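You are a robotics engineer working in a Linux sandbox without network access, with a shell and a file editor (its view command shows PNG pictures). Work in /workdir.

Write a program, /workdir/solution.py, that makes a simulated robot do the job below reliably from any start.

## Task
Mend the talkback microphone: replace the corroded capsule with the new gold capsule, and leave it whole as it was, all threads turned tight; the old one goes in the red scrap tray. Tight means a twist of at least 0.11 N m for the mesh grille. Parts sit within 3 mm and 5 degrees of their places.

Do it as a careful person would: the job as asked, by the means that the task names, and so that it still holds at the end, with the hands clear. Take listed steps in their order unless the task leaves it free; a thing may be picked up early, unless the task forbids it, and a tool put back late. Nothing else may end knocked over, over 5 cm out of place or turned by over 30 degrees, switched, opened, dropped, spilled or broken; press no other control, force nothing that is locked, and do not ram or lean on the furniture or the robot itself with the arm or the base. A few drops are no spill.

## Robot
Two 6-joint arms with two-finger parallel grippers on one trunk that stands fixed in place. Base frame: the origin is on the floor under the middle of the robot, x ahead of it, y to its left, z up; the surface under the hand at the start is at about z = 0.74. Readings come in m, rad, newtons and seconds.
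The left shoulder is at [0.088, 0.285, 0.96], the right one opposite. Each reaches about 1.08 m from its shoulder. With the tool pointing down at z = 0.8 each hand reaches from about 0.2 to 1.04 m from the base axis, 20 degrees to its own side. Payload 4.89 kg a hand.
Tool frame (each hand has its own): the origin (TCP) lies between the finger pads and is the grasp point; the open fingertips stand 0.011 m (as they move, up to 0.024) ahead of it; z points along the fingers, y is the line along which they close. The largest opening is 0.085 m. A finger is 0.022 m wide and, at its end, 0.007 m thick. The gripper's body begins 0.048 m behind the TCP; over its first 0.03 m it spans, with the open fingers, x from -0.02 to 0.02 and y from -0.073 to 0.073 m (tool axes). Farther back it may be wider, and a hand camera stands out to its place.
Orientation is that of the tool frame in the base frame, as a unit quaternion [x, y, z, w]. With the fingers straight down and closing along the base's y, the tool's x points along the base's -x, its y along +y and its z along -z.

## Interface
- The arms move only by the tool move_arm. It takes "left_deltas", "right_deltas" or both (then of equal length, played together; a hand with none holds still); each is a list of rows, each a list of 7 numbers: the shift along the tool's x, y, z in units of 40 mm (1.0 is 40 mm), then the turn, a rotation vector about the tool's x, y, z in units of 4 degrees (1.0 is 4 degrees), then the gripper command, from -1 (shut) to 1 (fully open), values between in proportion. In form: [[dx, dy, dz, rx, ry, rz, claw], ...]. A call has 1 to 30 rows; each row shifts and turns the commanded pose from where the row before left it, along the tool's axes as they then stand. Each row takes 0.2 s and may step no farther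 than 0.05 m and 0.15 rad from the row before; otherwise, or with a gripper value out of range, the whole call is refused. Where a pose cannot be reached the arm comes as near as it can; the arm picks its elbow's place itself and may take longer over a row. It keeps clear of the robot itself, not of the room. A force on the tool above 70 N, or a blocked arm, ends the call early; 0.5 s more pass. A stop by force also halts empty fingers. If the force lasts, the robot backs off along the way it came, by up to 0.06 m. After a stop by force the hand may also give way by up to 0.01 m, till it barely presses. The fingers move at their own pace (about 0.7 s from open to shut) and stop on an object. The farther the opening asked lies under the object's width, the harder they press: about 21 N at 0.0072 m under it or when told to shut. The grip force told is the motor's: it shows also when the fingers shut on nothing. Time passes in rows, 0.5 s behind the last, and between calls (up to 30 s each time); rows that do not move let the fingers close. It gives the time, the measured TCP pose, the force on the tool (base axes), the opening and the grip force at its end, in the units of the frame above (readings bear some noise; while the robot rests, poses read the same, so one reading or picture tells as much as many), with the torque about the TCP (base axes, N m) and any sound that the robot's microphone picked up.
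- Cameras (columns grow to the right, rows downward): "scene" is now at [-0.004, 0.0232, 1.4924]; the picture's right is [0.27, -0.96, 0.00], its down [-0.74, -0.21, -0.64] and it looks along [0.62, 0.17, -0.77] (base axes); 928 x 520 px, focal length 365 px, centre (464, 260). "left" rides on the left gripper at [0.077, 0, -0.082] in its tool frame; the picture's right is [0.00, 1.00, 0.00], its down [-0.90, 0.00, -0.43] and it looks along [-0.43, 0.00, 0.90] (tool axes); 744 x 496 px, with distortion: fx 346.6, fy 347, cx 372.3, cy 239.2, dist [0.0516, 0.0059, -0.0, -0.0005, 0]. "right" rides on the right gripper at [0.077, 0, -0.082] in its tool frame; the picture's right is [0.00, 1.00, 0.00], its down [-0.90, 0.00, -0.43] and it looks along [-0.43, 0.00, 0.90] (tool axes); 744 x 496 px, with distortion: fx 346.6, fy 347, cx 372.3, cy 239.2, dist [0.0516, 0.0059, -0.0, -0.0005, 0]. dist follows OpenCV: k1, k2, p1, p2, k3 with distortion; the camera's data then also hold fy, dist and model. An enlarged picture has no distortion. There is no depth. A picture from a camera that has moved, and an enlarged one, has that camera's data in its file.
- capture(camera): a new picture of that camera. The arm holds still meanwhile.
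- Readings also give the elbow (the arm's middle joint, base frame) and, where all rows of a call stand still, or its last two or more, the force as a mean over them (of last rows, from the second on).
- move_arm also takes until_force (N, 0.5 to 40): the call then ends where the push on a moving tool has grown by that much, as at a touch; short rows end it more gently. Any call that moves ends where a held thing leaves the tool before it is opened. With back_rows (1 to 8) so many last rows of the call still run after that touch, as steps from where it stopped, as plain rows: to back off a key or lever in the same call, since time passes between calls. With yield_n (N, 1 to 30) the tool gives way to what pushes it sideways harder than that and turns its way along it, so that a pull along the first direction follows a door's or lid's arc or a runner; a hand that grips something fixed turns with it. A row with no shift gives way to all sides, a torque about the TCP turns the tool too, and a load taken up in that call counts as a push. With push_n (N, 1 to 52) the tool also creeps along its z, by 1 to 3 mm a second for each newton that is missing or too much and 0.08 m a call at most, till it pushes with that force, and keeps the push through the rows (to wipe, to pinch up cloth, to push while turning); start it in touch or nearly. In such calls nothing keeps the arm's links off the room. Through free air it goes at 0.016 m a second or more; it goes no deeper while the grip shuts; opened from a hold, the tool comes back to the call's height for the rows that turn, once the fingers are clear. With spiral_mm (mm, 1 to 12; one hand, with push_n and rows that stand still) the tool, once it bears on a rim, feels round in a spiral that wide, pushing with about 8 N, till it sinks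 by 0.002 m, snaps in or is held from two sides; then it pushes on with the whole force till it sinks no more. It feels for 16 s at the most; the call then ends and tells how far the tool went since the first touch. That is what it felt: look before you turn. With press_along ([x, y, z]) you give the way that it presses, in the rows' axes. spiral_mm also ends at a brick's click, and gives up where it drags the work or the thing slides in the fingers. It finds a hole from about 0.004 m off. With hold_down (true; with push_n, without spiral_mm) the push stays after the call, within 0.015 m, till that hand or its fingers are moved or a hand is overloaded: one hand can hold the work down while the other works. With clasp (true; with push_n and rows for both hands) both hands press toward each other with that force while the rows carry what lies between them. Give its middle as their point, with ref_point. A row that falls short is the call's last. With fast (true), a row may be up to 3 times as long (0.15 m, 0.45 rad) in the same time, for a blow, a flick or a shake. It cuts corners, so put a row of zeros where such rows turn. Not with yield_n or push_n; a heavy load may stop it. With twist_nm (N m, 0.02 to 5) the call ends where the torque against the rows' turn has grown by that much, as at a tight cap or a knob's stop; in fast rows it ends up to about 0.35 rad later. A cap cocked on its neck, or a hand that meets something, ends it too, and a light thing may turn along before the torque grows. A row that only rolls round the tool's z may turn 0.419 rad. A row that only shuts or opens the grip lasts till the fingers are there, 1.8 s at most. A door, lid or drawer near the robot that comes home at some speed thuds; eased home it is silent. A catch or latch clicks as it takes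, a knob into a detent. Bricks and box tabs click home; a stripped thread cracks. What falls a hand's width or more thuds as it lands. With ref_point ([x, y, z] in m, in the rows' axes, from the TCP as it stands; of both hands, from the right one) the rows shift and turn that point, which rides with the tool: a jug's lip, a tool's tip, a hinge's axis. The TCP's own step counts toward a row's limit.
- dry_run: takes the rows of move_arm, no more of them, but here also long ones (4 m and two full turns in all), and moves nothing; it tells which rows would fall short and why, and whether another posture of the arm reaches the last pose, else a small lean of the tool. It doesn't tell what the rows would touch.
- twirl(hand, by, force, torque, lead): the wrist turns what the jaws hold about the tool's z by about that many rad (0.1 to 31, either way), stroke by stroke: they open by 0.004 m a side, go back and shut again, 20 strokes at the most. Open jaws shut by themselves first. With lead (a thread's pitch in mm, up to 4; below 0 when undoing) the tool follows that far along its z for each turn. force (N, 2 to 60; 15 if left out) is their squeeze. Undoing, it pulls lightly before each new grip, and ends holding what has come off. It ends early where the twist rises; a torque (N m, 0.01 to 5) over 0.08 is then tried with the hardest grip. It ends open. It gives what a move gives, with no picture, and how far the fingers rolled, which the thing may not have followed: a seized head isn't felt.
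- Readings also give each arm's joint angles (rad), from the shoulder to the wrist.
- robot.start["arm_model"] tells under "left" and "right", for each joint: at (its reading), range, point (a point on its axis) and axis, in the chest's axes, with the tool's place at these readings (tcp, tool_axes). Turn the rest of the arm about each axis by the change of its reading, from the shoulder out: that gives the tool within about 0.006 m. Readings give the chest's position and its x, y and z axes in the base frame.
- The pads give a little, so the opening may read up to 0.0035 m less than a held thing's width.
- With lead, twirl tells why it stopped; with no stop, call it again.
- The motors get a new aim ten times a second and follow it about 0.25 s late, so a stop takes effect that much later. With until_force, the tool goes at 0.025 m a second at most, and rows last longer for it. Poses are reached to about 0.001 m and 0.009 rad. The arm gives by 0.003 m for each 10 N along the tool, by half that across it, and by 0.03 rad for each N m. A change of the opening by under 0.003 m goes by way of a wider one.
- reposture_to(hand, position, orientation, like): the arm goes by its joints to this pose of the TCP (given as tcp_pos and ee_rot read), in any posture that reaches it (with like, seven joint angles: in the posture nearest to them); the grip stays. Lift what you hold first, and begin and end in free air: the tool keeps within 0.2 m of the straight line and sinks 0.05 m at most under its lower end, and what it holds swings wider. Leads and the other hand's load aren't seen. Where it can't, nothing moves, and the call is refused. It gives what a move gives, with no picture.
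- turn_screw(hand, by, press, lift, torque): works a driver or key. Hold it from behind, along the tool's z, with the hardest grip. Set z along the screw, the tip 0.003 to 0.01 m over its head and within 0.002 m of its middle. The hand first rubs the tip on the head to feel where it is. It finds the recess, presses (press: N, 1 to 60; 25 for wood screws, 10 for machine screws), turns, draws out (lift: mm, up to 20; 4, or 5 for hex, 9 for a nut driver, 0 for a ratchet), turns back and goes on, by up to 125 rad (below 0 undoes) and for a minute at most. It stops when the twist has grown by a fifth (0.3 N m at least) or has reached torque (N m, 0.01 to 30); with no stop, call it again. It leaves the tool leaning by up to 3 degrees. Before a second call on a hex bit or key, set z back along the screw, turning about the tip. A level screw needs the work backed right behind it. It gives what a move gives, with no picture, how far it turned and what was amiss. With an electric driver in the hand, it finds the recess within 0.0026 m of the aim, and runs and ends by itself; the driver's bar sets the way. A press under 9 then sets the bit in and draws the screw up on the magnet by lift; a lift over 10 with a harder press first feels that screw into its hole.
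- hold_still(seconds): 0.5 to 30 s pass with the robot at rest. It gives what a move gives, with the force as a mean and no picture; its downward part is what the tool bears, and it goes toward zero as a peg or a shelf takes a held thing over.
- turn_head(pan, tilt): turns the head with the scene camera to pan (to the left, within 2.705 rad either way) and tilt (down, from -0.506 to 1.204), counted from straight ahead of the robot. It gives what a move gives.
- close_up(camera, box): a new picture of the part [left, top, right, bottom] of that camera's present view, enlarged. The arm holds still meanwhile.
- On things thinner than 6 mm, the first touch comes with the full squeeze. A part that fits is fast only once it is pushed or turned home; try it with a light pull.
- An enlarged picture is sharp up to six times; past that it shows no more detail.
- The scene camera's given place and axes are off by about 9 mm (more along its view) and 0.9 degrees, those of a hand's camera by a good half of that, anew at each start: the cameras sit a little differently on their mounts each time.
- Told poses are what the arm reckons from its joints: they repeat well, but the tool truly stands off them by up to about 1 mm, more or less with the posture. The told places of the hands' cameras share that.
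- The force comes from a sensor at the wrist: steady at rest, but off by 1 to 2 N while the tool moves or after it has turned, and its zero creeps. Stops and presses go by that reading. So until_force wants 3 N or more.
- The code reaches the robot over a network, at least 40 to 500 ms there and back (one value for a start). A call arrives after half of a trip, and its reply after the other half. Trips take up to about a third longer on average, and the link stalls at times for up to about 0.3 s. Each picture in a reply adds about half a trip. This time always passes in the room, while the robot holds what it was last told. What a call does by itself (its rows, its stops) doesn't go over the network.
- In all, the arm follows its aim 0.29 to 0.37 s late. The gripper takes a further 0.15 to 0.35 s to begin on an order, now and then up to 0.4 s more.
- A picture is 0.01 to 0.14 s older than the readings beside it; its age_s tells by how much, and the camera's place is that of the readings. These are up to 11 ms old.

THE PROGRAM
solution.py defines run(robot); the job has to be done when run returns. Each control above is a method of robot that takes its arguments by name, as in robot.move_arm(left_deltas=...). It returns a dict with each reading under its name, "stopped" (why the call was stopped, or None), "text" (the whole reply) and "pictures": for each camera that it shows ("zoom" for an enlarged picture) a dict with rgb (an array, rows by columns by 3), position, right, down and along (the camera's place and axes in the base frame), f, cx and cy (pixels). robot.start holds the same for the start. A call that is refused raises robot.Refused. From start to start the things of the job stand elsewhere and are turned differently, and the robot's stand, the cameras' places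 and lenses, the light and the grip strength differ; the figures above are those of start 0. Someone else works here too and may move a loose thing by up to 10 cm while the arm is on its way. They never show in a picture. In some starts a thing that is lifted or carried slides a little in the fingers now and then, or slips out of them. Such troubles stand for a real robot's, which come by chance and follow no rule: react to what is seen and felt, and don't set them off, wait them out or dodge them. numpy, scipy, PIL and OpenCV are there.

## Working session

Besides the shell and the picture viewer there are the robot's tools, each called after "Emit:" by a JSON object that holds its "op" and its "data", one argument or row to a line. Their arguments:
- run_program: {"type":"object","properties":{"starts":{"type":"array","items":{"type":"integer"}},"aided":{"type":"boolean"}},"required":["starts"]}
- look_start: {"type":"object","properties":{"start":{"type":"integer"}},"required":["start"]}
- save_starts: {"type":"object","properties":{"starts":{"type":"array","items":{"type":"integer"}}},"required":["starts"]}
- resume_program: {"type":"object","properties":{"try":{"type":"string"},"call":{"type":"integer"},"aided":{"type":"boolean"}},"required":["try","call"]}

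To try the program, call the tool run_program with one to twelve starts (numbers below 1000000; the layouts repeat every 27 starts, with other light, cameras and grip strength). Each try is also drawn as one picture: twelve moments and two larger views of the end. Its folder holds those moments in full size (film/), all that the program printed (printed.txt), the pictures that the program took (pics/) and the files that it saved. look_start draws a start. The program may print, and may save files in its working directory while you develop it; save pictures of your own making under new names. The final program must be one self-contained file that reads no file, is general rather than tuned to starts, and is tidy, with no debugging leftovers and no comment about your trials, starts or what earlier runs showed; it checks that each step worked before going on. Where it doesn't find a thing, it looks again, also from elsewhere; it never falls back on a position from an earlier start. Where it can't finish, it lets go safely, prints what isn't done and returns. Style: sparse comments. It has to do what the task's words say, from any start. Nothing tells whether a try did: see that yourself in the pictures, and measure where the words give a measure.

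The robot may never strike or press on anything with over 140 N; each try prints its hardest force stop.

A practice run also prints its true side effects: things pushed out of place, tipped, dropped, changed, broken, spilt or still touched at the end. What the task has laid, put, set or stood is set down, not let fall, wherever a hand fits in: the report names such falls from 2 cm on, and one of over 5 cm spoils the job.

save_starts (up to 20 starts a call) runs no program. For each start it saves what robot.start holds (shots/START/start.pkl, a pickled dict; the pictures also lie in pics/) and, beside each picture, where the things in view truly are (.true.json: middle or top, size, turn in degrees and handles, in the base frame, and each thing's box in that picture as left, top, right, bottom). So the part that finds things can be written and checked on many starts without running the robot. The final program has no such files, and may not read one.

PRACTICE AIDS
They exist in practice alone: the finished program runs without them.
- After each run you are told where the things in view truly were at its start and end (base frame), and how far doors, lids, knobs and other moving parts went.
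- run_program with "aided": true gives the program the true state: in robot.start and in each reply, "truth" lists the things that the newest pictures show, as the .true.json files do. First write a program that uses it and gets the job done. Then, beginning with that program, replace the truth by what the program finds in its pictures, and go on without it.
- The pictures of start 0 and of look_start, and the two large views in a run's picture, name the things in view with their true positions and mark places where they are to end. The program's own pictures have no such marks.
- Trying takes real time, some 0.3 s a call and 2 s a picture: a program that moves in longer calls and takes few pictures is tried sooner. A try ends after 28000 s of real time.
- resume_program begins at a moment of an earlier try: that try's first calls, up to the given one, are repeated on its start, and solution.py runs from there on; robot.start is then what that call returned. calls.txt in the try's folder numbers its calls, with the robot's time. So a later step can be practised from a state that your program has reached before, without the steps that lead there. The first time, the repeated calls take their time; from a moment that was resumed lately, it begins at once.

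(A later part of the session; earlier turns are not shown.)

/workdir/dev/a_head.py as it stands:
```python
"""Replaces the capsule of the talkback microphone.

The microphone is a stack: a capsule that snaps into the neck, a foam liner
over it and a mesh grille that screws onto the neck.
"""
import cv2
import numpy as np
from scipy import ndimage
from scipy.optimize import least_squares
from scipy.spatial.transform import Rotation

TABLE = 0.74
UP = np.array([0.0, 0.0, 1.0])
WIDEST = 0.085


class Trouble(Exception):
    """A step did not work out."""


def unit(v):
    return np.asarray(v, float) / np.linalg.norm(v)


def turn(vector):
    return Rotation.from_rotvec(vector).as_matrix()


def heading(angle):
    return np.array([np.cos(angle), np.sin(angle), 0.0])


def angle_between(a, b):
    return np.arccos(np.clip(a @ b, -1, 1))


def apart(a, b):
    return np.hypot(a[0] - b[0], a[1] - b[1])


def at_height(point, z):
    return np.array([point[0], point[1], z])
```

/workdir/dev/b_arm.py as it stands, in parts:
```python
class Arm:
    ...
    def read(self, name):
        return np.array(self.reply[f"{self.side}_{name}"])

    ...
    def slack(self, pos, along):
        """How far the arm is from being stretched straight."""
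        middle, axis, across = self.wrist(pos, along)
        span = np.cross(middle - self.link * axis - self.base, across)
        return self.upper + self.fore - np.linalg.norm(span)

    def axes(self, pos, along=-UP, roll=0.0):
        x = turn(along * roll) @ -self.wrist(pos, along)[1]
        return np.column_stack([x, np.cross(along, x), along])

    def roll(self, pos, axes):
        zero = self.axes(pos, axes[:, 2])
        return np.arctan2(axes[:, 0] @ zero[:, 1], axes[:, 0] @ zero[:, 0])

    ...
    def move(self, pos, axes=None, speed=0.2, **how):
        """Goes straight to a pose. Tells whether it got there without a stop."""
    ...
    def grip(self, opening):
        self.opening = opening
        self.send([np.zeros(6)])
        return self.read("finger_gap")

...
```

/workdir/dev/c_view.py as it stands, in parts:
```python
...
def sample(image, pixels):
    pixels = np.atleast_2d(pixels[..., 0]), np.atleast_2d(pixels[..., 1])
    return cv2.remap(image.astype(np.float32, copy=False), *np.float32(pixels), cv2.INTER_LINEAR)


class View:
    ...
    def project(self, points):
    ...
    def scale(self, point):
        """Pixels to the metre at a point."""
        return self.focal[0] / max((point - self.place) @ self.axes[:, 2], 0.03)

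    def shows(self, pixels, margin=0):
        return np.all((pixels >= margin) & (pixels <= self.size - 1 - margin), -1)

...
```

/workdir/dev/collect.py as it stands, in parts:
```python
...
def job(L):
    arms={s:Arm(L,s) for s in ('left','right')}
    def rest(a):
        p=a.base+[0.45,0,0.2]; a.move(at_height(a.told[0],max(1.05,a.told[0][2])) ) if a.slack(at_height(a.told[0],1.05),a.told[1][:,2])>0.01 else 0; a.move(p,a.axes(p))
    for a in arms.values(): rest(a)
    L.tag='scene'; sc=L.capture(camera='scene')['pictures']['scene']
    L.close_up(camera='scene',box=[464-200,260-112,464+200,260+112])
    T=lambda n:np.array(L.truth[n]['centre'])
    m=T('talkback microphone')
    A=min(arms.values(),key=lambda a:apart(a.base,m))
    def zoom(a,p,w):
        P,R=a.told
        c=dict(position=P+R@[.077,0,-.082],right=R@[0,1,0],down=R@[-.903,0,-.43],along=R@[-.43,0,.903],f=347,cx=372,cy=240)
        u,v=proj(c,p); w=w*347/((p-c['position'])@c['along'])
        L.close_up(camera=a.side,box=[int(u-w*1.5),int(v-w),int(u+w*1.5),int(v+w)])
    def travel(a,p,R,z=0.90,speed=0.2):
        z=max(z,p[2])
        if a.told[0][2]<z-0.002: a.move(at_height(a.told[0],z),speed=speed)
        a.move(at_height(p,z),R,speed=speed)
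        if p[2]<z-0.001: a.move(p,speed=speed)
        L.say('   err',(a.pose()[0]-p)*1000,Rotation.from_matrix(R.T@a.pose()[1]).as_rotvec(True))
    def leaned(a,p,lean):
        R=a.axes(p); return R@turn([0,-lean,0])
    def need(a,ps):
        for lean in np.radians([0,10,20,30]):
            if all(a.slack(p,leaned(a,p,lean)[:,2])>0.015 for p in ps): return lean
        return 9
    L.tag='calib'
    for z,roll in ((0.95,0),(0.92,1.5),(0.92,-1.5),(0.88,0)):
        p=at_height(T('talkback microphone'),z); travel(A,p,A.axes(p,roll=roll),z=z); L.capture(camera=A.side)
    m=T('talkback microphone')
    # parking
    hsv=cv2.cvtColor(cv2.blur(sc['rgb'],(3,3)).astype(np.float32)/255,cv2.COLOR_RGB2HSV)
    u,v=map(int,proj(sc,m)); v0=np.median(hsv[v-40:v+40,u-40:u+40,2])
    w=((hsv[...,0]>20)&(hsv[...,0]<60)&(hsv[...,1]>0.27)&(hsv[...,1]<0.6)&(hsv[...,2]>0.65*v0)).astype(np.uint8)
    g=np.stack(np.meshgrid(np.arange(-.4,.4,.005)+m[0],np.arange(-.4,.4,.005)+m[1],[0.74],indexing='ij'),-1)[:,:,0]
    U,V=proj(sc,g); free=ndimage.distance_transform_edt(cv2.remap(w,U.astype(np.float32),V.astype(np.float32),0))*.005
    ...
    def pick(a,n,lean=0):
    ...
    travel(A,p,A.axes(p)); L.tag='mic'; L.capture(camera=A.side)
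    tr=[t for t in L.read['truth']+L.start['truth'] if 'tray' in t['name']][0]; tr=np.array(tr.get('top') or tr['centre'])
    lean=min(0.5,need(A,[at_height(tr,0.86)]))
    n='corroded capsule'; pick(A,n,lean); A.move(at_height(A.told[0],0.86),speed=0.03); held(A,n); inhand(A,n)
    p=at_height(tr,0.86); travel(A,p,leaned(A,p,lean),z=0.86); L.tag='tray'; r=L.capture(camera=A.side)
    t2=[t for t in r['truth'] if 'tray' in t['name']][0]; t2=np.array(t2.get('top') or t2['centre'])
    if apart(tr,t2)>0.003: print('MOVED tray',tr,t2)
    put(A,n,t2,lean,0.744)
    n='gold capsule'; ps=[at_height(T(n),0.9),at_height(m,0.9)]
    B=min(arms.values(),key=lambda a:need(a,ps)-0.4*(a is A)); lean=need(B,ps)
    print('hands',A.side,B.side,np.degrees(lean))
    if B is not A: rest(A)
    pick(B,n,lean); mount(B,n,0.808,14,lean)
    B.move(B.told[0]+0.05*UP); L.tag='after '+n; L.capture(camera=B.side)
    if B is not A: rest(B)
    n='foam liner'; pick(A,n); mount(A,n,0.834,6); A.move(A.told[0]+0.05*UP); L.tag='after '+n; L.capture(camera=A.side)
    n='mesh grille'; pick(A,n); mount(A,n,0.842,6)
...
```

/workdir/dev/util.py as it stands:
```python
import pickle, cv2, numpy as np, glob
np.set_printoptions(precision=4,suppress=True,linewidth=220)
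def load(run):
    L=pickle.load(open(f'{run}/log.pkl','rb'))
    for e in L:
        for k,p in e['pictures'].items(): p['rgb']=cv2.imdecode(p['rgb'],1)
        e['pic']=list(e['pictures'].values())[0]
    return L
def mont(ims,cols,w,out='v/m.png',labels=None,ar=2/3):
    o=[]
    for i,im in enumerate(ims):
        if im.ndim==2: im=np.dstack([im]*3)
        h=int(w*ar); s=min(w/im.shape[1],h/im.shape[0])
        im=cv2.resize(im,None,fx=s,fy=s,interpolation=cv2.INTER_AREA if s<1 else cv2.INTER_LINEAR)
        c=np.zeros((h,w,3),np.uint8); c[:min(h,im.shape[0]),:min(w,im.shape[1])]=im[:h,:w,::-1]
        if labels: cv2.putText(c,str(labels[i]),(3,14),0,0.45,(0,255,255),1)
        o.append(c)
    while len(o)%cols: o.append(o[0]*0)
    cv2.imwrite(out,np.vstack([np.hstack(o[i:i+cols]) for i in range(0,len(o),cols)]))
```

View /workdir/v/m.png

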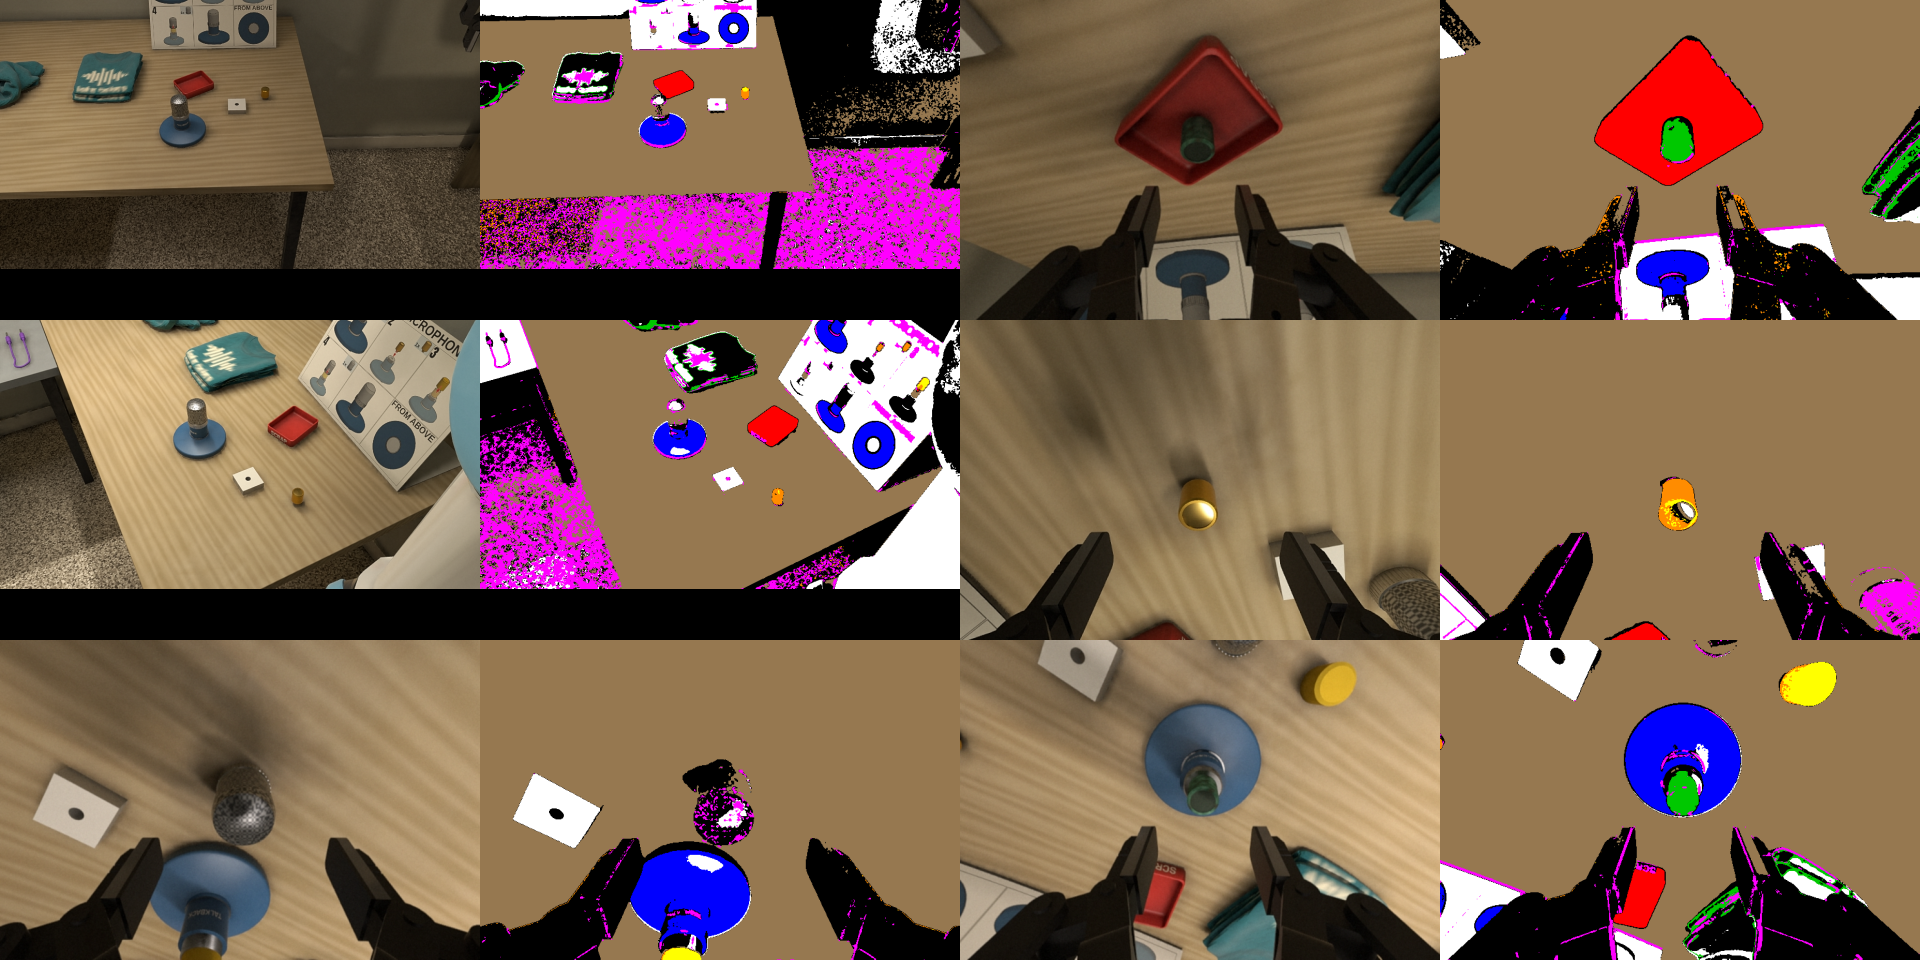

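```bash
cd /workdir; cat > dev/d_fit.py <<'E'
def lathe(*profile):
    """Points of a convex round body, from pairs of radius and height in mm."""
    angles = np.linspace(0, 2 * np.pi, 60, endpoint=False)
    return np.array([(r * np.cos(a), r * np.sin(a), h) for r, h in profile for a in angles]) / 1000


def box(*spans):
    return np.array([(x, y, z) for x in spans[0] for y in spans[1] for z in spans[2]])


def placed(points, middle, axis):
    """Points of a round body, moved so that it has this middle and this axis."""
    pivot = np.cross(UP, axis)
    pivot = unit(pivot) if pivot.any() else heading(0)
    return points @ turn(pivot * angle_between(UP, axis)).T + middle


class Thing:
    """A round thing made of convex pieces, and where it was last seen."""

    def __init__(self, name, colour, pieces, hold=0.0):
        self.name, self.colour, self.hold = name, colour, hold
        self.radius, _, self.height = np.vstack(pieces).max(0)
        self.pieces = [piece - UP * self.height / 2 for piece in pieces]
        self.middle, self.axis = None, UP


def depth_in(corners, pixels):
    """How far pixels lie inside the convex hull of some corners."""
    hull = cv2.convexHull(np.float32(corners))[:, 0]
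    along = np.roll(hull, -1, 0) - hull
    inward = along[:, ::-1] * [-1, 1] / (np.linalg.norm(along, axis=1, keepdims=True) + 1e-9)
    return (pixels @ inward.T - np.sum(hull * inward, 1)).min(1)


def outline(view, thing, middle, axis):
    """The visible silhouette: points of the body, their pixels and outward normals."""
    flats = [view.project(placed(piece, middle, axis)) for piece in thing.pieces]
    covers = [view.project(corners) for corners in view.hidden]
    pitch = view.scale(middle) * thing.radius / 14
    found = []
    for piece, flat in zip(thing.pieces, flats):
        order = cv2.convexHull(np.float32(flat), returnPoints=False)[:, 0]
        order = np.append(order, order[0])
        sides = np.diff(flat[order], axis=0)
        lengths = np.linalg.norm(sides, axis=1) + 1e-9
        ends = np.cumsum(lengths)
        marks = np.arange(0, ends[-1], pitch)
        i = np.searchsorted(ends, marks)
        back = ((ends[i] - marks) / lengths[i])[:, None]
        points = back * piece[order[i]] + (1 - back) * piece[order[i + 1]]
        pixels = view.project(placed(points, middle, axis))
        normals = sides[i, ::-1] * [1, -1] / lengths[i, None]
        keep = view.shows(pixels, 6)
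        for other in flats:
            if other is not flat:
                keep &= depth_in(other, pixels) < 0
        for cover in covers:
            keep &= depth_in(cover, pixels) < -3
        found.append((points[keep], pixels[keep], normals[keep]))
    return [np.vstack(column) for column in zip(*found)]


def edges(view, thing, middle, axis, reach):
    """Silhouette points with the nearby edge in the picture, its normal and its clearness."""
    points, pixels, normals = outline(view, thing, middle, axis)
    if len(points) < 12:
        raise Trouble(f"the {thing.name} is out of view")
    steps = np.arange(-int(reach) - 5, int(reach) + 6)
    lines = pixels[:, None] + steps[:, None] * normals[:, None]
    colours = np.log(sample(view.rgb, lines) + 40)
    slope = np.linalg.norm(np.gradient(colours, axis=1), axis=2)
    member = sample(view.masks[thing.colour], lines)
    leaving = np.clip(member[:, :-10] - member[:, 10:], 0, 1)
    best = np.argmax(slope[:, 5:-5] * (0.3 + leaving), axis=1) + 5
    near = best[:, None] + np.arange(-2, 3)
    weights = np.take_along_axis(slope, near, 1) ** 2 + 1e-9
    shift = np.sum(weights * steps[near], 1) / weights.sum(1)
    clear = np.minimum(np.sqrt(weights[:, 2]) / 0.05, 1)
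    return points, pixels + shift[:, None] * normals, normals, clear


def misfit(view, found, middle, axis):
    points, pixels, normals, _ = found
    return np.sum((view.project(placed(points, middle, axis)) - pixels) * normals, 1)


E
cat > /tmp/a.py <<'E'
import sys,json; sys.path.insert(0,'dev')
from util import *
for f in ('a_head','c_view','d_fit'): exec(open(f'dev/{f}.py').read())
def pic(f):
    p=json.load(open(f+'.json')); p={k:(np.array(v) if isinstance(v,list) else v) for k,v in p.items()}; p['rgb']=cv2.imread(f+'.png')[...,::-1].copy(); return p
# unwarp: sample on a vertical plane through the axis, facing the camera
ims=[]
for f,c in (('runs/004_start0/pics/002_zoom',(0.644,0.215)),('runs/005_start0/pics/040_zoom',(0.644,0.215))):
    ims.append(pic(f)['rgb'][::-1,::-1])
a=pic('runs/007_start0/pics/068_zoom')['rgb'][::-1,::-1]
L=load('runs/011_start2'); b=[e for e in L if e['tag']=='held gold capsule'][0]['pic']['rgb'][::-1,::-1]
mont([ims[0][40:496,170:610],ims[1][130:440,250:550],a[20:440,150:510],b[180:480,230:530]],4,480,ar=1)
for s in (1,2,3,4,5,11):
    L=load(f'runs/011_start{s}')
    print([int(np.percentile(e['pic']['rgb'][...,0],80)) for e in L[3:]])
E
python3 /tmp/a.py
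```

```text
[197, 185, 187, 178, 197, 184, 174, 190, 186, 190, 183, 152, 183, 181, 201, 201, 159, 153, 170, 154, 186, 202, 201, 188, 164, 199, 202, 179, 173, 180, 206, 199]
[162, 140, 129, 149, 138, 149, 149, 160, 133, 143, 137, 116, 157, 145, 129, 173, 129, 138, 130, 116, 127, 147, 136, 139, 141, 143, 150, 155, 151, 146, 166, 147]
[174, 164, 168, 181, 179, 178, 163, 173, 180, 172, 174, 152, 185, 185, 185, 179, 171, 120, 151, 148, 144, 161, 181, 173, 168, 180, 168, 173, 169, 175, 168, 187]
[144, 132, 142, 138, 144, 141, 146, 140, 136, 143, 161, 148, 149, 141, 136, 153, 128, 104, 114, 109, 118, 162, 145, 148, 159, 166, 143, 136, 152, 145, 142]
[179, 175, 167, 189, 165, 158, 162, 157, 187, 178, 163, 162, 156, 175, 165, 193, 151, 110, 146, 156, 168, 186, 157, 164, 176, 193, 179, 149, 177, 173, 173]
[181, 194, 171, 183, 185, 167, 150, 177, 195, 173, 176, 120, 154, 182, 170, 200, 166, 130, 165, 161, 131, 183, 181, 165, 148, 190, 170, 168, 165, 181, 178]
```

View /workdir/v/m.png

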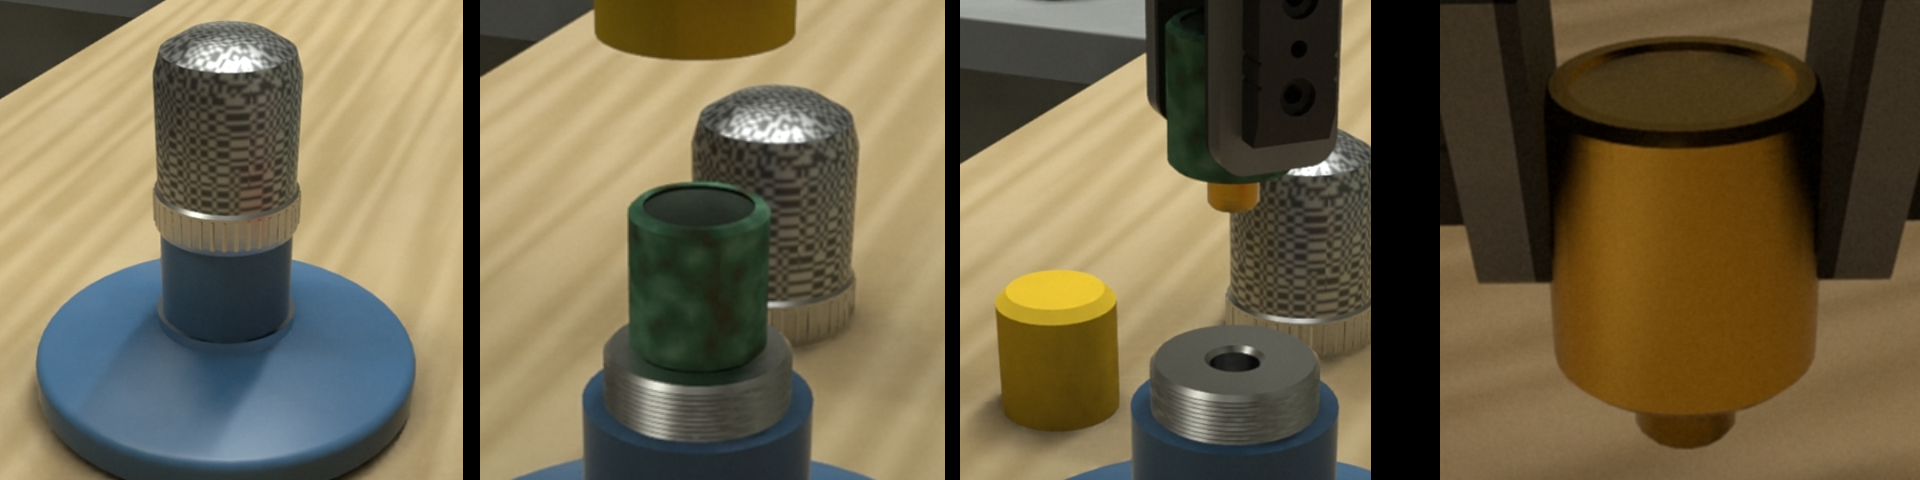

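```bash
cd /workdir; python3 - <<'E'
s=open('dev/collect.py').read()
a=s.index("    for z,roll in ((0.95,0)"); b=s.index("    m=T('talkback microphone')\n    # parking")
s=s[:a]+'''    def around(c,w,poses,full=False):
        for d,roll,lean in poses:
            z=leaned(A,c,lean)[:,2]; p=c-d*z
            if A.slack(p,z)<0.01: continue
            R=A.axes(p,z,roll); travel(A,p,R,z=0.89 if apart(A.told[0],p)>0.04 else p[2])
            if full: L.capture(camera=A.side)
            zoom(A,c,w)
    around(at_height(m,0.78),0.08,[(0.18,0,0),(0.115,1.6,0),(0.115,-1.6,0),(0.115,0,0),(0.15,0,0.5),(0.15,2.9,0.3)])
'''+s[b:]
a=s.index("    n='gold capsule'; ps=")
s=s[:a]+'''    L.tag='bare'; around(at_height(m,0.78),0.08,[(0.08,0,0),(0.1,0,0.5)])
    names=('gold capsule','foam liner','mesh grille','corroded capsule')
    for n in names:
        L.tag='up '+n; around(T(n),0.04,[(0.07,0,0),(0.11,1.5,0.3)])
    for k,n in enumerate(names):
        lean=need(A,[at_height(T(n),0.9)])
        if lean>1: continue
        pick(A,n,lean); p=at_height(A.told[0],0.87); A.move(p)
        if k==0: A.move(p,leaned(A,p,lean+0.3))
        if k==3: p=at_height((p+m)/2,0.87); A.move(p)
        if k in(1,2): A.move(p,leaned(A,p,0.7))
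        A.grip(0.085); L.hold_still(seconds=4); L.tag='fallen'; L.close_up(camera='scene',box=[464-200,260-112,464+200,260+112])
        print(n,p,T(n),L.truth[n]['tilt'])
        if T(n)[2]>0.74:
            L.tag='down '+n; around(T(n),0.045,[(0.1,0,lean),(0.1,1.5,lean),(0.1,-1.5,lean+0.3)],True)
'''
open('dev/collect2.py','w').write(s)
E
cat dev/a_head.py dev/b_arm.py dev/logger.py dev/collect2.py > solution.py
```

```text
(no output)
```

Emit:
{"op": "run_program", "data": {
  "starts": [6,7,8,16,19,24],
  "aided": true
}}

```text
start 6: the program ran to its end; ended at 354 s after 121 calls; force stops 0; side effects: tm capsule is still touched; picture: runs/016_start6/film.png
truly, at the start (base frame, m): talkback microphone middle [0.702, 0.149, 0.774], turned -140.0 degrees; gold capsule middle [0.729, -0.063, 0.757], turned 162.0 degrees; mesh grille middle [0.702, 0.149, 0.828], turned -140.0 degrees; red scrap tray top [0.805, 0.027, 0.744], turned 70.0 degrees; capsule holder middle [0.633, -0.032, 0.748], turned -135.0 degrees; microphone leaflet middle [0.891, -0.235, 0.873], turned -138.0 degrees; red scrap tray middle [0.805, 0.027, 0.752], turned 70.0 degrees
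truly, at the end (base frame, m): talkback microphone middle [0.693, 0.149, 0.774], turned -93.0 degrees; foam liner middle [0.598, 0.254, 0.757], turned -85.0 degrees; gold capsule middle [0.719, -0.01, 0.752], turned -168.0 degrees; mesh grille middle [0.555, 0.17, 0.77], turned -162.0 degrees; corroded capsule middle [0.805, 0.026, 0.761], turned -100.0 degrees; red scrap tray top [0.805, 0.027, 0.744], turned 70.0 degrees; capsule holder middle [0.633, -0.032, 0.748], turned -135.0 degrees; red scrap tray middle [0.805, 0.027, 0.752], turned 70.0 degrees; microphone leaflet middle [0.891, -0.235, 0.873], turned -138.0 degrees; folded teal t-shirt middle [1.015, 0.134, 0.771], turned -134.0 degrees; folded teal t-shirt middle [1.016, 0.137, 0.75], turned -136.0 degrees
TROUBLE lost gold capsule look gold capsule 117

start 7: the program ran to its end; ended at 513 s after 198 calls; force stops 0; side effects: tm worn was dropped, not set down; picture: runs/016_start7/film.png
truly, at the start (base frame, m): talkback microphone middle [0.646, 0.158, 0.774], turned -119.0 degrees; gold capsule middle [0.623, -0.074, 0.757], turned -5.0 degrees; mesh grille middle [0.646, 0.158, 0.828], turned -119.0 degrees; red scrap tray top [0.786, 0.001, 0.744], turned -132.0 degrees; microphone leaflet middle [0.855, -0.215, 0.873], turned -137.0 degrees; capsule holder middle [0.562, 0.039, 0.748], turned -135.0 degrees; folded teal t-shirt middle [0.944, 0.204, 0.771], turned -134.0 degrees; red scrap tray middle [0.786, 0.001, 0.752], turned -132.0 degrees; folded teal t-shirt middle [0.945, 0.208, 0.75], turned -136.0 degrees
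truly, at the end (base frame, m): talkback microphone middle [0.646, 0.158, 0.774], turned -119.0 degrees; foam liner middle [0.532, 0.261, 0.757], turned -79.0 degrees; gold capsule middle [0.613, -0.047, 0.752], turned 92.0 degrees; mesh grille middle [0.526, 0.172, 0.762], turned -103.0 degrees; corroded capsule middle [0.685, 0.022, 0.757], turned 63.0 degrees; red scrap tray top [0.786, 0.001, 0.744], turned -132.0 degrees; capsule holder middle [0.562, 0.039, 0.748], turned -135.0 degrees; red scrap tray middle [0.786, 0.001, 0.752], turned -132.0 degrees; microphone leaflet middle [0.855, -0.215, 0.873], turned -137.0 degrees; folded teal t-shirt middle [0.944, 0.204, 0.771], turned -134.0 degrees; folded teal t-shirt middle [0.945, 0.208, 0.75], turned -136.0 degrees
gold capsule [ 0.623 -0.074  0.87 ] [ 0.613 -0.047  0.752] 90
foam liner [0.57  0.258 0.87 ] [0.532 0.261 0.757] 180
mesh grille [0.53  0.172 0.87 ] [0.526 0.172 0.762] 90
corroded capsule [0.716  0.0795 0.87  ] [0.685 0.022 0.757] 180

start 8: the program ran to its end; ended at 532 s after 195 calls; force stops 0; side effects: tm worn was dropped, not set down; picture: runs/016_start8/film.png
truly, at the start (base frame, m): talkback microphone middle [0.699, 0.155, 0.774], turned -135.0 degrees; gold capsule middle [0.604, -0.013, 0.757], turned -106.0 degrees; mesh grille middle [0.699, 0.155, 0.828], turned -135.0 degrees; red scrap tray top [0.824, 0.052, 0.744], turned -157.0 degrees; capsule holder middle [0.562, 0.039, 0.748], turned -135.0 degrees; microphone leaflet middle [0.863, -0.217, 0.873], turned -140.0 degrees
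truly, at the end (base frame, m): talkback microphone middle [0.696, 0.155, 0.774], turned -105.0 degrees; foam liner middle [0.612, 0.259, 0.757], turned -94.0 degrees; gold capsule middle [0.591, -0.002, 0.752], turned -126.0 degrees; mesh grille middle [0.562, 0.169, 0.77], turned 46.0 degrees; corroded capsule middle [0.772, 0.14, 0.752], turned 164.0 degrees; red scrap tray top [0.824, 0.052, 0.744], turned -157.0 degrees; red scrap tray middle [0.824, 0.052, 0.752], turned -157.0 degrees; folded teal t-shirt middle [0.944, 0.204, 0.771], turned -134.0 degrees; capsule holder middle [0.562, 0.039, 0.748], turned -135.0 degrees; folded teal t-shirt middle [0.945, 0.208, 0.75], turned -136.0 degrees; microphone leaflet middle [0.863, -0.217, 0.873], turned -140.0 degrees
gold capsule [ 0.604 -0.013  0.87 ] [ 0.591 -0.002  0.752] 90
foam liner [0.589 0.26  0.87 ] [0.612 0.259 0.757] 0
mesh grille [0.562 0.169 0.87 ] [0.562 0.169 0.77 ] 0
corroded capsule [0.7615 0.1035 0.87  ] [0.772 0.14  0.752] 90

start 16: the program ran to its end; ended at 476 s after 196 calls; force stops 0; side effects: tm worn was dropped, not set down; picture: runs/016_start16/film.png
truly, at the start (base frame, m): talkback microphone middle [0.651, 0.166, 0.774], turned 178.0 degrees; gold capsule middle [0.546, -0.116, 0.757], turned 92.0 degrees; mesh grille middle [0.651, 0.166, 0.828], turned 178.0 degrees; red scrap tray top [0.792, 0.015, 0.744], turned -90.0 degrees; capsule holder middle [0.598, 0.004, 0.748], turned -135.0 degrees; microphone leaflet middle [0.916, -0.239, 0.873], turned -135.0 degrees; red scrap tray middle [0.792, 0.015, 0.752], turned -90.0 degrees
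truly, at the end (base frame, m): talkback microphone middle [0.651, 0.166, 0.774], turned 178.0 degrees; foam liner middle [0.548, 0.278, 0.757], turned -11.0 degrees; gold capsule middle [0.529, -0.105, 0.752], turned 52.0 degrees; mesh grille middle [0.527, 0.196, 0.762], turned 81.0 degrees; corroded capsule middle [0.711, 0.068, 0.752], turned -143.0 degrees; red scrap tray top [0.794, 0.012, 0.744], turned -89.0 degrees; capsule holder middle [0.598, 0.004, 0.748], turned -135.0 degrees; red scrap tray middle [0.794, 0.012, 0.752], turned -89.0 degrees; folded teal t-shirt middle [0.979, 0.169, 0.771], turned -134.0 degrees; folded teal t-shirt middle [0.98, 0.173, 0.75], turned -136.0 degrees; microphone leaflet middle [0.916, -0.239, 0.873], turned -135.0 degrees
gold capsule [ 0.546 -0.116  0.87 ] [ 0.529 -0.105  0.752] 90
foam liner [0.587 0.276 0.87 ] [0.548 0.278 0.757] 180
mesh grille [0.536 0.201 0.87 ] [0.527 0.196 0.762] 90
corroded capsule [0.7215 0.0905 0.87  ] [0.711 0.068 0.752] 90

start 19: the program ran to its end; ended at 498 s after 200 calls; force stops 0; side effects: none; picture: runs/016_start19/film.png
truly, at the start (base frame, m): talkback microphone middle [0.663, 0.152, 0.774], turned -77.0 degrees; gold capsule middle [0.634, -0.124, 0.757], turned 107.0 degrees; mesh grille middle [0.663, 0.152, 0.828], turned -77.0 degrees; red scrap tray top [0.796, 0.053, 0.744], turned 121.0 degrees; capsule holder middle [0.598, 0.004, 0.748], turned -135.0 degrees; microphone leaflet middle [0.858, -0.235, 0.873], turned -126.0 degrees; red scrap tray middle [0.796, 0.053, 0.752], turned 121.0 degrees
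truly, at the end (base frame, m): talkback microphone middle [0.663, 0.152, 0.774], turned -77.0 degrees; foam liner middle [0.581, 0.107, 0.757], turned -73.0 degrees; gold capsule middle [0.583, -0.094, 0.757], turned -11.0 degrees; mesh grille middle [0.505, 0.215, 0.77], turned -144.0 degrees; corroded capsule middle [0.715, 0.081, 0.752], turned -33.0 degrees; red scrap tray top [0.796, 0.053, 0.744], turned 121.0 degrees; red scrap tray middle [0.796, 0.053, 0.752], turned 121.0 degrees; capsule holder middle [0.598, 0.004, 0.748], turned -135.0 degrees; folded teal t-shirt middle [0.979, 0.169, 0.771], turned -134.0 degrees; folded teal t-shirt middle [0.98, 0.173, 0.75], turned -136.0 degrees; microphone leaflet middle [0.858, -0.235, 0.873], turned -126.0 degrees
gold capsule [ 0.634 -0.124  0.87 ] [ 0.583 -0.094  0.757] 180
foam liner [0.559 0.113 0.87 ] [0.581 0.107 0.757] 0
mesh grille [0.568 0.202 0.87 ] [0.505 0.215 0.77 ] 180
corroded capsule [0.7295 0.1035 0.87  ] [0.715 0.081 0.752] 90

start 24: the program ran to its end; ended at 446 s after 202 calls; force stops 0; side effects: none; picture: runs/016_start24/film.png
truly, at the start (base frame, m): talkback microphone middle [0.611, 0.169, 0.774], turned -133.0 degrees; gold capsule middle [0.54, -0.02, 0.757], turned 34.0 degrees; mesh grille middle [0.611, 0.169, 0.828], turned -133.0 degrees; red scrap tray top [0.724, 0.044, 0.744], turned -144.0 degrees; microphone leaflet middle [0.824, -0.174, 0.873], turned -138.0 degrees; capsule holder middle [0.527, 0.074, 0.748], turned -135.0 degrees; red scrap tray middle [0.724, 0.044, 0.752], turned -144.0 degrees
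truly, at the end (base frame, m): talkback microphone middle [0.611, 0.169, 0.774], turned -133.0 degrees; foam liner middle [0.581, 0.296, 0.757], turned -75.0 degrees; gold capsule middle [0.489, 0.011, 0.757], turned 96.0 degrees; mesh grille middle [0.459, 0.216, 0.771], turned -78.0 degrees; corroded capsule middle [0.637, 0.086, 0.752], turned -19.0 degrees; red scrap tray top [0.724, 0.044, 0.744], turned -144.0 degrees; capsule holder middle [0.527, 0.074, 0.748], turned -135.0 degrees; red scrap tray middle [0.724, 0.044, 0.752], turned -144.0 degrees; microphone leaflet middle [0.824, -0.174, 0.873], turned -138.0 degrees; folded teal t-shirt middle [0.909, 0.24, 0.771], turned -134.0 degrees; folded teal t-shirt middle [0.91, 0.243, 0.75], turned -136.0 degrees
gold capsule [ 0.54 -0.02  0.87] [0.489 0.011 0.757] 180
foam liner [0.624 0.296 0.87 ] [0.581 0.296 0.757] 180
mesh grille [0.507 0.208 0.87 ] [0.459 0.216 0.771] 147
corroded capsule [0.668  0.1075 0.87  ] [0.637 0.086 0.752] 90
```

```bash
cd /workdir; for s in 6 8; do grep -B1 -A2 -E "twirl" runs/016_start$s/trace.txt | cut -c1-250 | sed 's/look mesh grille//'; done; tail -19 runs/016_start6/trace.txt | cut -c1-200; for s in 6 7 8 16 19 24; do grep INHAND runs/016_start$s/trace.txt | sed 's/  INHAND//; s/ grille\| liner\| capsule//; s/  */ /g' | tr '\n' ';'; grep twirl runs/016_start$s/trace.txt | sed 's/.*rolled//' | cut -c1-24 | tr '\n' ' '; echo; done
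```

```text
      T mesh grille [0.701, 0.149, 0.828] -140.0 0 [0.798, 0.859]
29  twirl 127.8 left [0.7018, 0.1484, 0.8485] q6 2.628 F [0.1, 0.57, 0.49] Tz -0.18 gap 0.0648 0.0 {'by': -30, 'force': 25, 'lead': -1} ['fingers rolled: -15.184', 'strokes: 6']
      T mesh grille [0.701, 0.149, 0.831] 10.0 0 [0.801, 0.861]
30  twirl 211.5 left [0.6986, 0.1514, 0.8562] q6 0.812 F [-0.2, 0.4, -0.9] Tz -0.06 gap 0.0429 43.8 {'by': -30, 'force': 25, 'lead': -1} ['fingers rolled: -10.786', 'strokes: 8', 'stopped: it has come off its thread and is still held'
      T talkback microphone [0.693, 0.149, 0.774] -93.0 0 [0.74, 0.808]
      T mesh grille [0.693, 0.148, 0.837] -115.0 1 [0.806, 0.868]
28  move_arm 65.5 left [0.6998, 0.1549, 0.8446] q6 -0.003 F [1.12, -1.73, 0.1] Tz 0.01 gap 0.0436 38.3  
29  twirl 136.7 left [0.6989, 0.1546, 0.8476] q6 2.613 F [-3.65, -2.43, 0.35] Tz -0.06 gap 0.064 0.0 {'by': -30, 'force': 25, 'lead': -1} ['fingers rolled: -15.184', 'strokes: 6']
      T mesh grille [0.699, 0.155, 0.831] 16.0 0 [0.801, 0.861]
30  twirl 197.4 left [0.6985, 0.156, 0.854] q6 0.785 F [-2.9, -0.9, -0.2] Tz -0.03 gap 0.0436 38.1 {'by': -30, 'force': 25, 'lead': -1} ['fingers rolled: -7.61', 'strokes: 5', 'stopped: it has come off its thread and is still held']
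      T talkback microphone [0.696, 0.155, 0.774] -105.0 0 [0.74, 0.808]
      T mesh grille [0.696, 0.155, 0.836] 89.0 0 [0.806, 0.867]
107 up corroded capsule move_arm 329.9 left [0.8053, 0.0256, 0.8309] q6 -0.005 F [-0.1, -0.2, -0.2] Tz 0.01 gap 0.0444 0.0  
   err [ 0.3 -0.4 -0.1] [-0.1504 -0.2076  0.2891]
108 up corroded capsule close_up {'camera': 'left', 'box': [249, 167, 494, 329]} 
109 up corroded capsule move_arm 331.3 left [0.8053, 0.0259, 0.8657] q6 -0.005 F [0.0, 0.1, -0.3] Tz -0.02 gap 0.0444 0.1  
110 up corroded capsule move_arm 336.5 left [0.7745, 0.0365, 0.8658] q6 -1.501 F [-0.2, -0.6, -0.3] Tz 0.15 gap 0.0444 0.0  
   err [ 0.2892  0.0719 -0.287 ] [ 0.0037 -0.1117  0.0359]
111 up corroded capsule close_up {'camera': 'left', 'box': [271, 150, 472, 285]} 
112 up corroded capsule move_arm 338.5 left [0.7745, 0.0364, 0.8998] q6 -1.501 F [-0.5, -0.8, -1.3] Tz 0.15 gap 0.0852 0.0  
113 up corroded capsule move_arm 343.9 left [0.7183, -0.0124, 0.8999] q6 -0.003 F [0.5, 0.5, -0.4] Tz 0.0 gap 0.0852 0.1  
114 up corroded capsule move_arm 345.4 left [0.7184, -0.0125, 0.8047] q6 -0.005 F [-0.1, 0.7, 0.2] Tz 0.02 gap 0.0852 0.0  
   err [ 0.4 -0.5 -0.3] [0.0466 0.2245 0.3185]
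115 look gold capsule capture {'camera': 'left'} 
116 look gold capsule move_arm 347.2 left [0.7186, -0.0118, 0.772] q6 -0.005 F [-0.2, 0.1, 0.3] Tz 0.01 gap 0.0492 0.0  
117 look gold capsule move_arm 349.4 left [0.7187, -0.0118, 0.7723] q6 -0.005 F [-0.11, 0.34, 0.12] Tz 0.01 gap 0.036 45.0  
      T gold capsule [0.719, -0.01, 0.752] -168.0 90 [0.736, 0.768]
118 trouble hold_still {'seconds': 3} 
119 trouble capture {'camera': 'scene'} 
120 trouble capture {'camera': 'left'} 
121 trouble capture {'camera': 'right'} 
 mesh [ 6. 0.6 19.3] 1; mesh [ 6.6 0.3 19. ] 1; foam [-0. -0.4 14.6] 1; foam [ 0. -0.3 14.3] 1; corroded [-0.4 -0.5 19. ] 0; corroded [-1. 0.3 18.2] 0;: -15.184', 'strokes: 6' : -10.786', 'strokes: 8' 
 mesh [ 0. 0.8 17.3] 1; mesh [ 0.5 -1. 16.9] 1; foam [ 0.2 -0.2 14.3] 0; foam [-0.1 -0.3 14.4] 1; corroded [ 0.3 -0.3 19.2] 0; corroded [ 0.4 -0.8 20.6] 0;: -15.184', 'strokes: 6' : -6.283', 'strokes: 3', 
 mesh [ 2.1 -0.2 18.3] 0; mesh [ 1.8 -0.5 18.7] 1; foam [-0.4 -0.2 16.2] 0; foam [-0.6 -0.2 16. ] 0; corroded [-0.4 0.2 19.1] 0; corroded [-0.3 0. 18.9] 0;: -15.184', 'strokes: 6' : -7.61', 'strokes: 5',  
 mesh [-0.2 -0. 15.9] 0; mesh [-0. 0.2 15.9] 1; foam [-0.6 0.2 15.7] 0; foam [-0.5 -0.1 15.4] 0; corroded [-1.4 0.3 18.3] 0; corroded [-0.9 0.1 17.8] 0;: -15.184', 'strokes: 6' : -6.283', 'strokes: 3', 
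 mesh [ 0.1 -0.4 17.6] 1; mesh [-0.1 0.1 17. ] 1; foam [-1. 0.7 14.9] 0; foam [-0.3 1. 14.1] 0; corroded [ 0. 0.4 18.6] 1; corroded [ 0.6 1.1 19.2] 0;: -15.184', 'strokes: 6' : -6.283', 'strokes: 3', 
 mesh [ 0.6 -0.1 17.6] 1; mesh [-0.4 0.5 27.3] 1; foam [ 0.4 -0.6 15.3] 0; foam [ 0. 0.1 15.3] 0; corroded [ 1.6 0.1 18.8] 0; corroded [ 0.9 0.5 32.1] 2;: -15.184', 'strokes: 6' : -6.283', 'strokes: 3', 
```

```bash
cd /workdir; grep -B5 "T gold" runs/016_start6/trace.txt | grep -v err | cut -c1-180 | sed -n '3,12p'; grep -B7 "INHAND" runs/016_start24/trace.txt | grep -v "err\|close_up" | cut -c1-180 | tail -9;  grep -h "heard" runs/016_start*/trace.txt | sed 's/.*heard//' | sort | uniq -c
```

```text
      T gold capsule [0.729, -0.063, 0.757] 162.0 0 [0.74, 0.774]
--
83 bare close_up {'camera': 'left', 'box': [161, 84, 582, 365]} 
84 up gold capsule move_arm 279.2 left [0.6556, 0.1594, 0.8904] q6 -0.003 F [0.2, -0.9, -0.5] Tz 0.03 gap 0.0444 0.1  
85 up gold capsule move_arm 282.7 left [0.7289, -0.0625, 0.8895] q6 -0.003 F [0.6, 0.5, -0.8] Tz 0.01 gap 0.0444 0.0  
86 up gold capsule move_arm 284.1 left [0.7291, -0.0626, 0.8267] q6 -0.003 F [-0.3, 0.3, -0.2] Tz 0.02 gap 0.0444 0.1  
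      T gold capsule [0.719, -0.02, 0.754] -176.0 75 [0.734, 0.774]
87 up gold capsule close_up {'camera': 'left', 'box': [249, 167, 494, 329]} 
      T gold capsule [0.718, -0.012, 0.752] -168.0 90 [0.736, 0.768]
--
66 look corroded capsule move_arm 206.3 left [0.6116, 0.1697, 0.8598] q6 0.003 F [0.3, 0.0, -0.6] Tz -0.01 gap 0.0237 31.6  ['heard: pop']
      T corroded capsule [0.61, 0.17, 0.841] -133.0 0 [0.824, 0.858]
  INHAND corroded capsule [ 1.6  0.1 18.8] 0
--
69 tray capture {'camera': 'left'} 
70 tray move_arm 209.7 left [0.7255, 0.0453, 0.8603] q6 0.002 F [0.39, 0.02, -0.24] Tz -0.01 gap 0.0237 31.9  
71 tray move_arm 211.2 left [0.7256, 0.0453, 0.7931] q6 0.002 F [-0.6, 0.2, 1.5] Tz -0.01 gap 0.0237 31.9  
      T corroded capsule [0.725, 0.046, 0.761] -143.0 2 [0.744, 0.779]
  INHAND corroded capsule [ 0.9  0.5 32.1] 2
      7 : pop']
      1 : snap']
     11 : thud']
```

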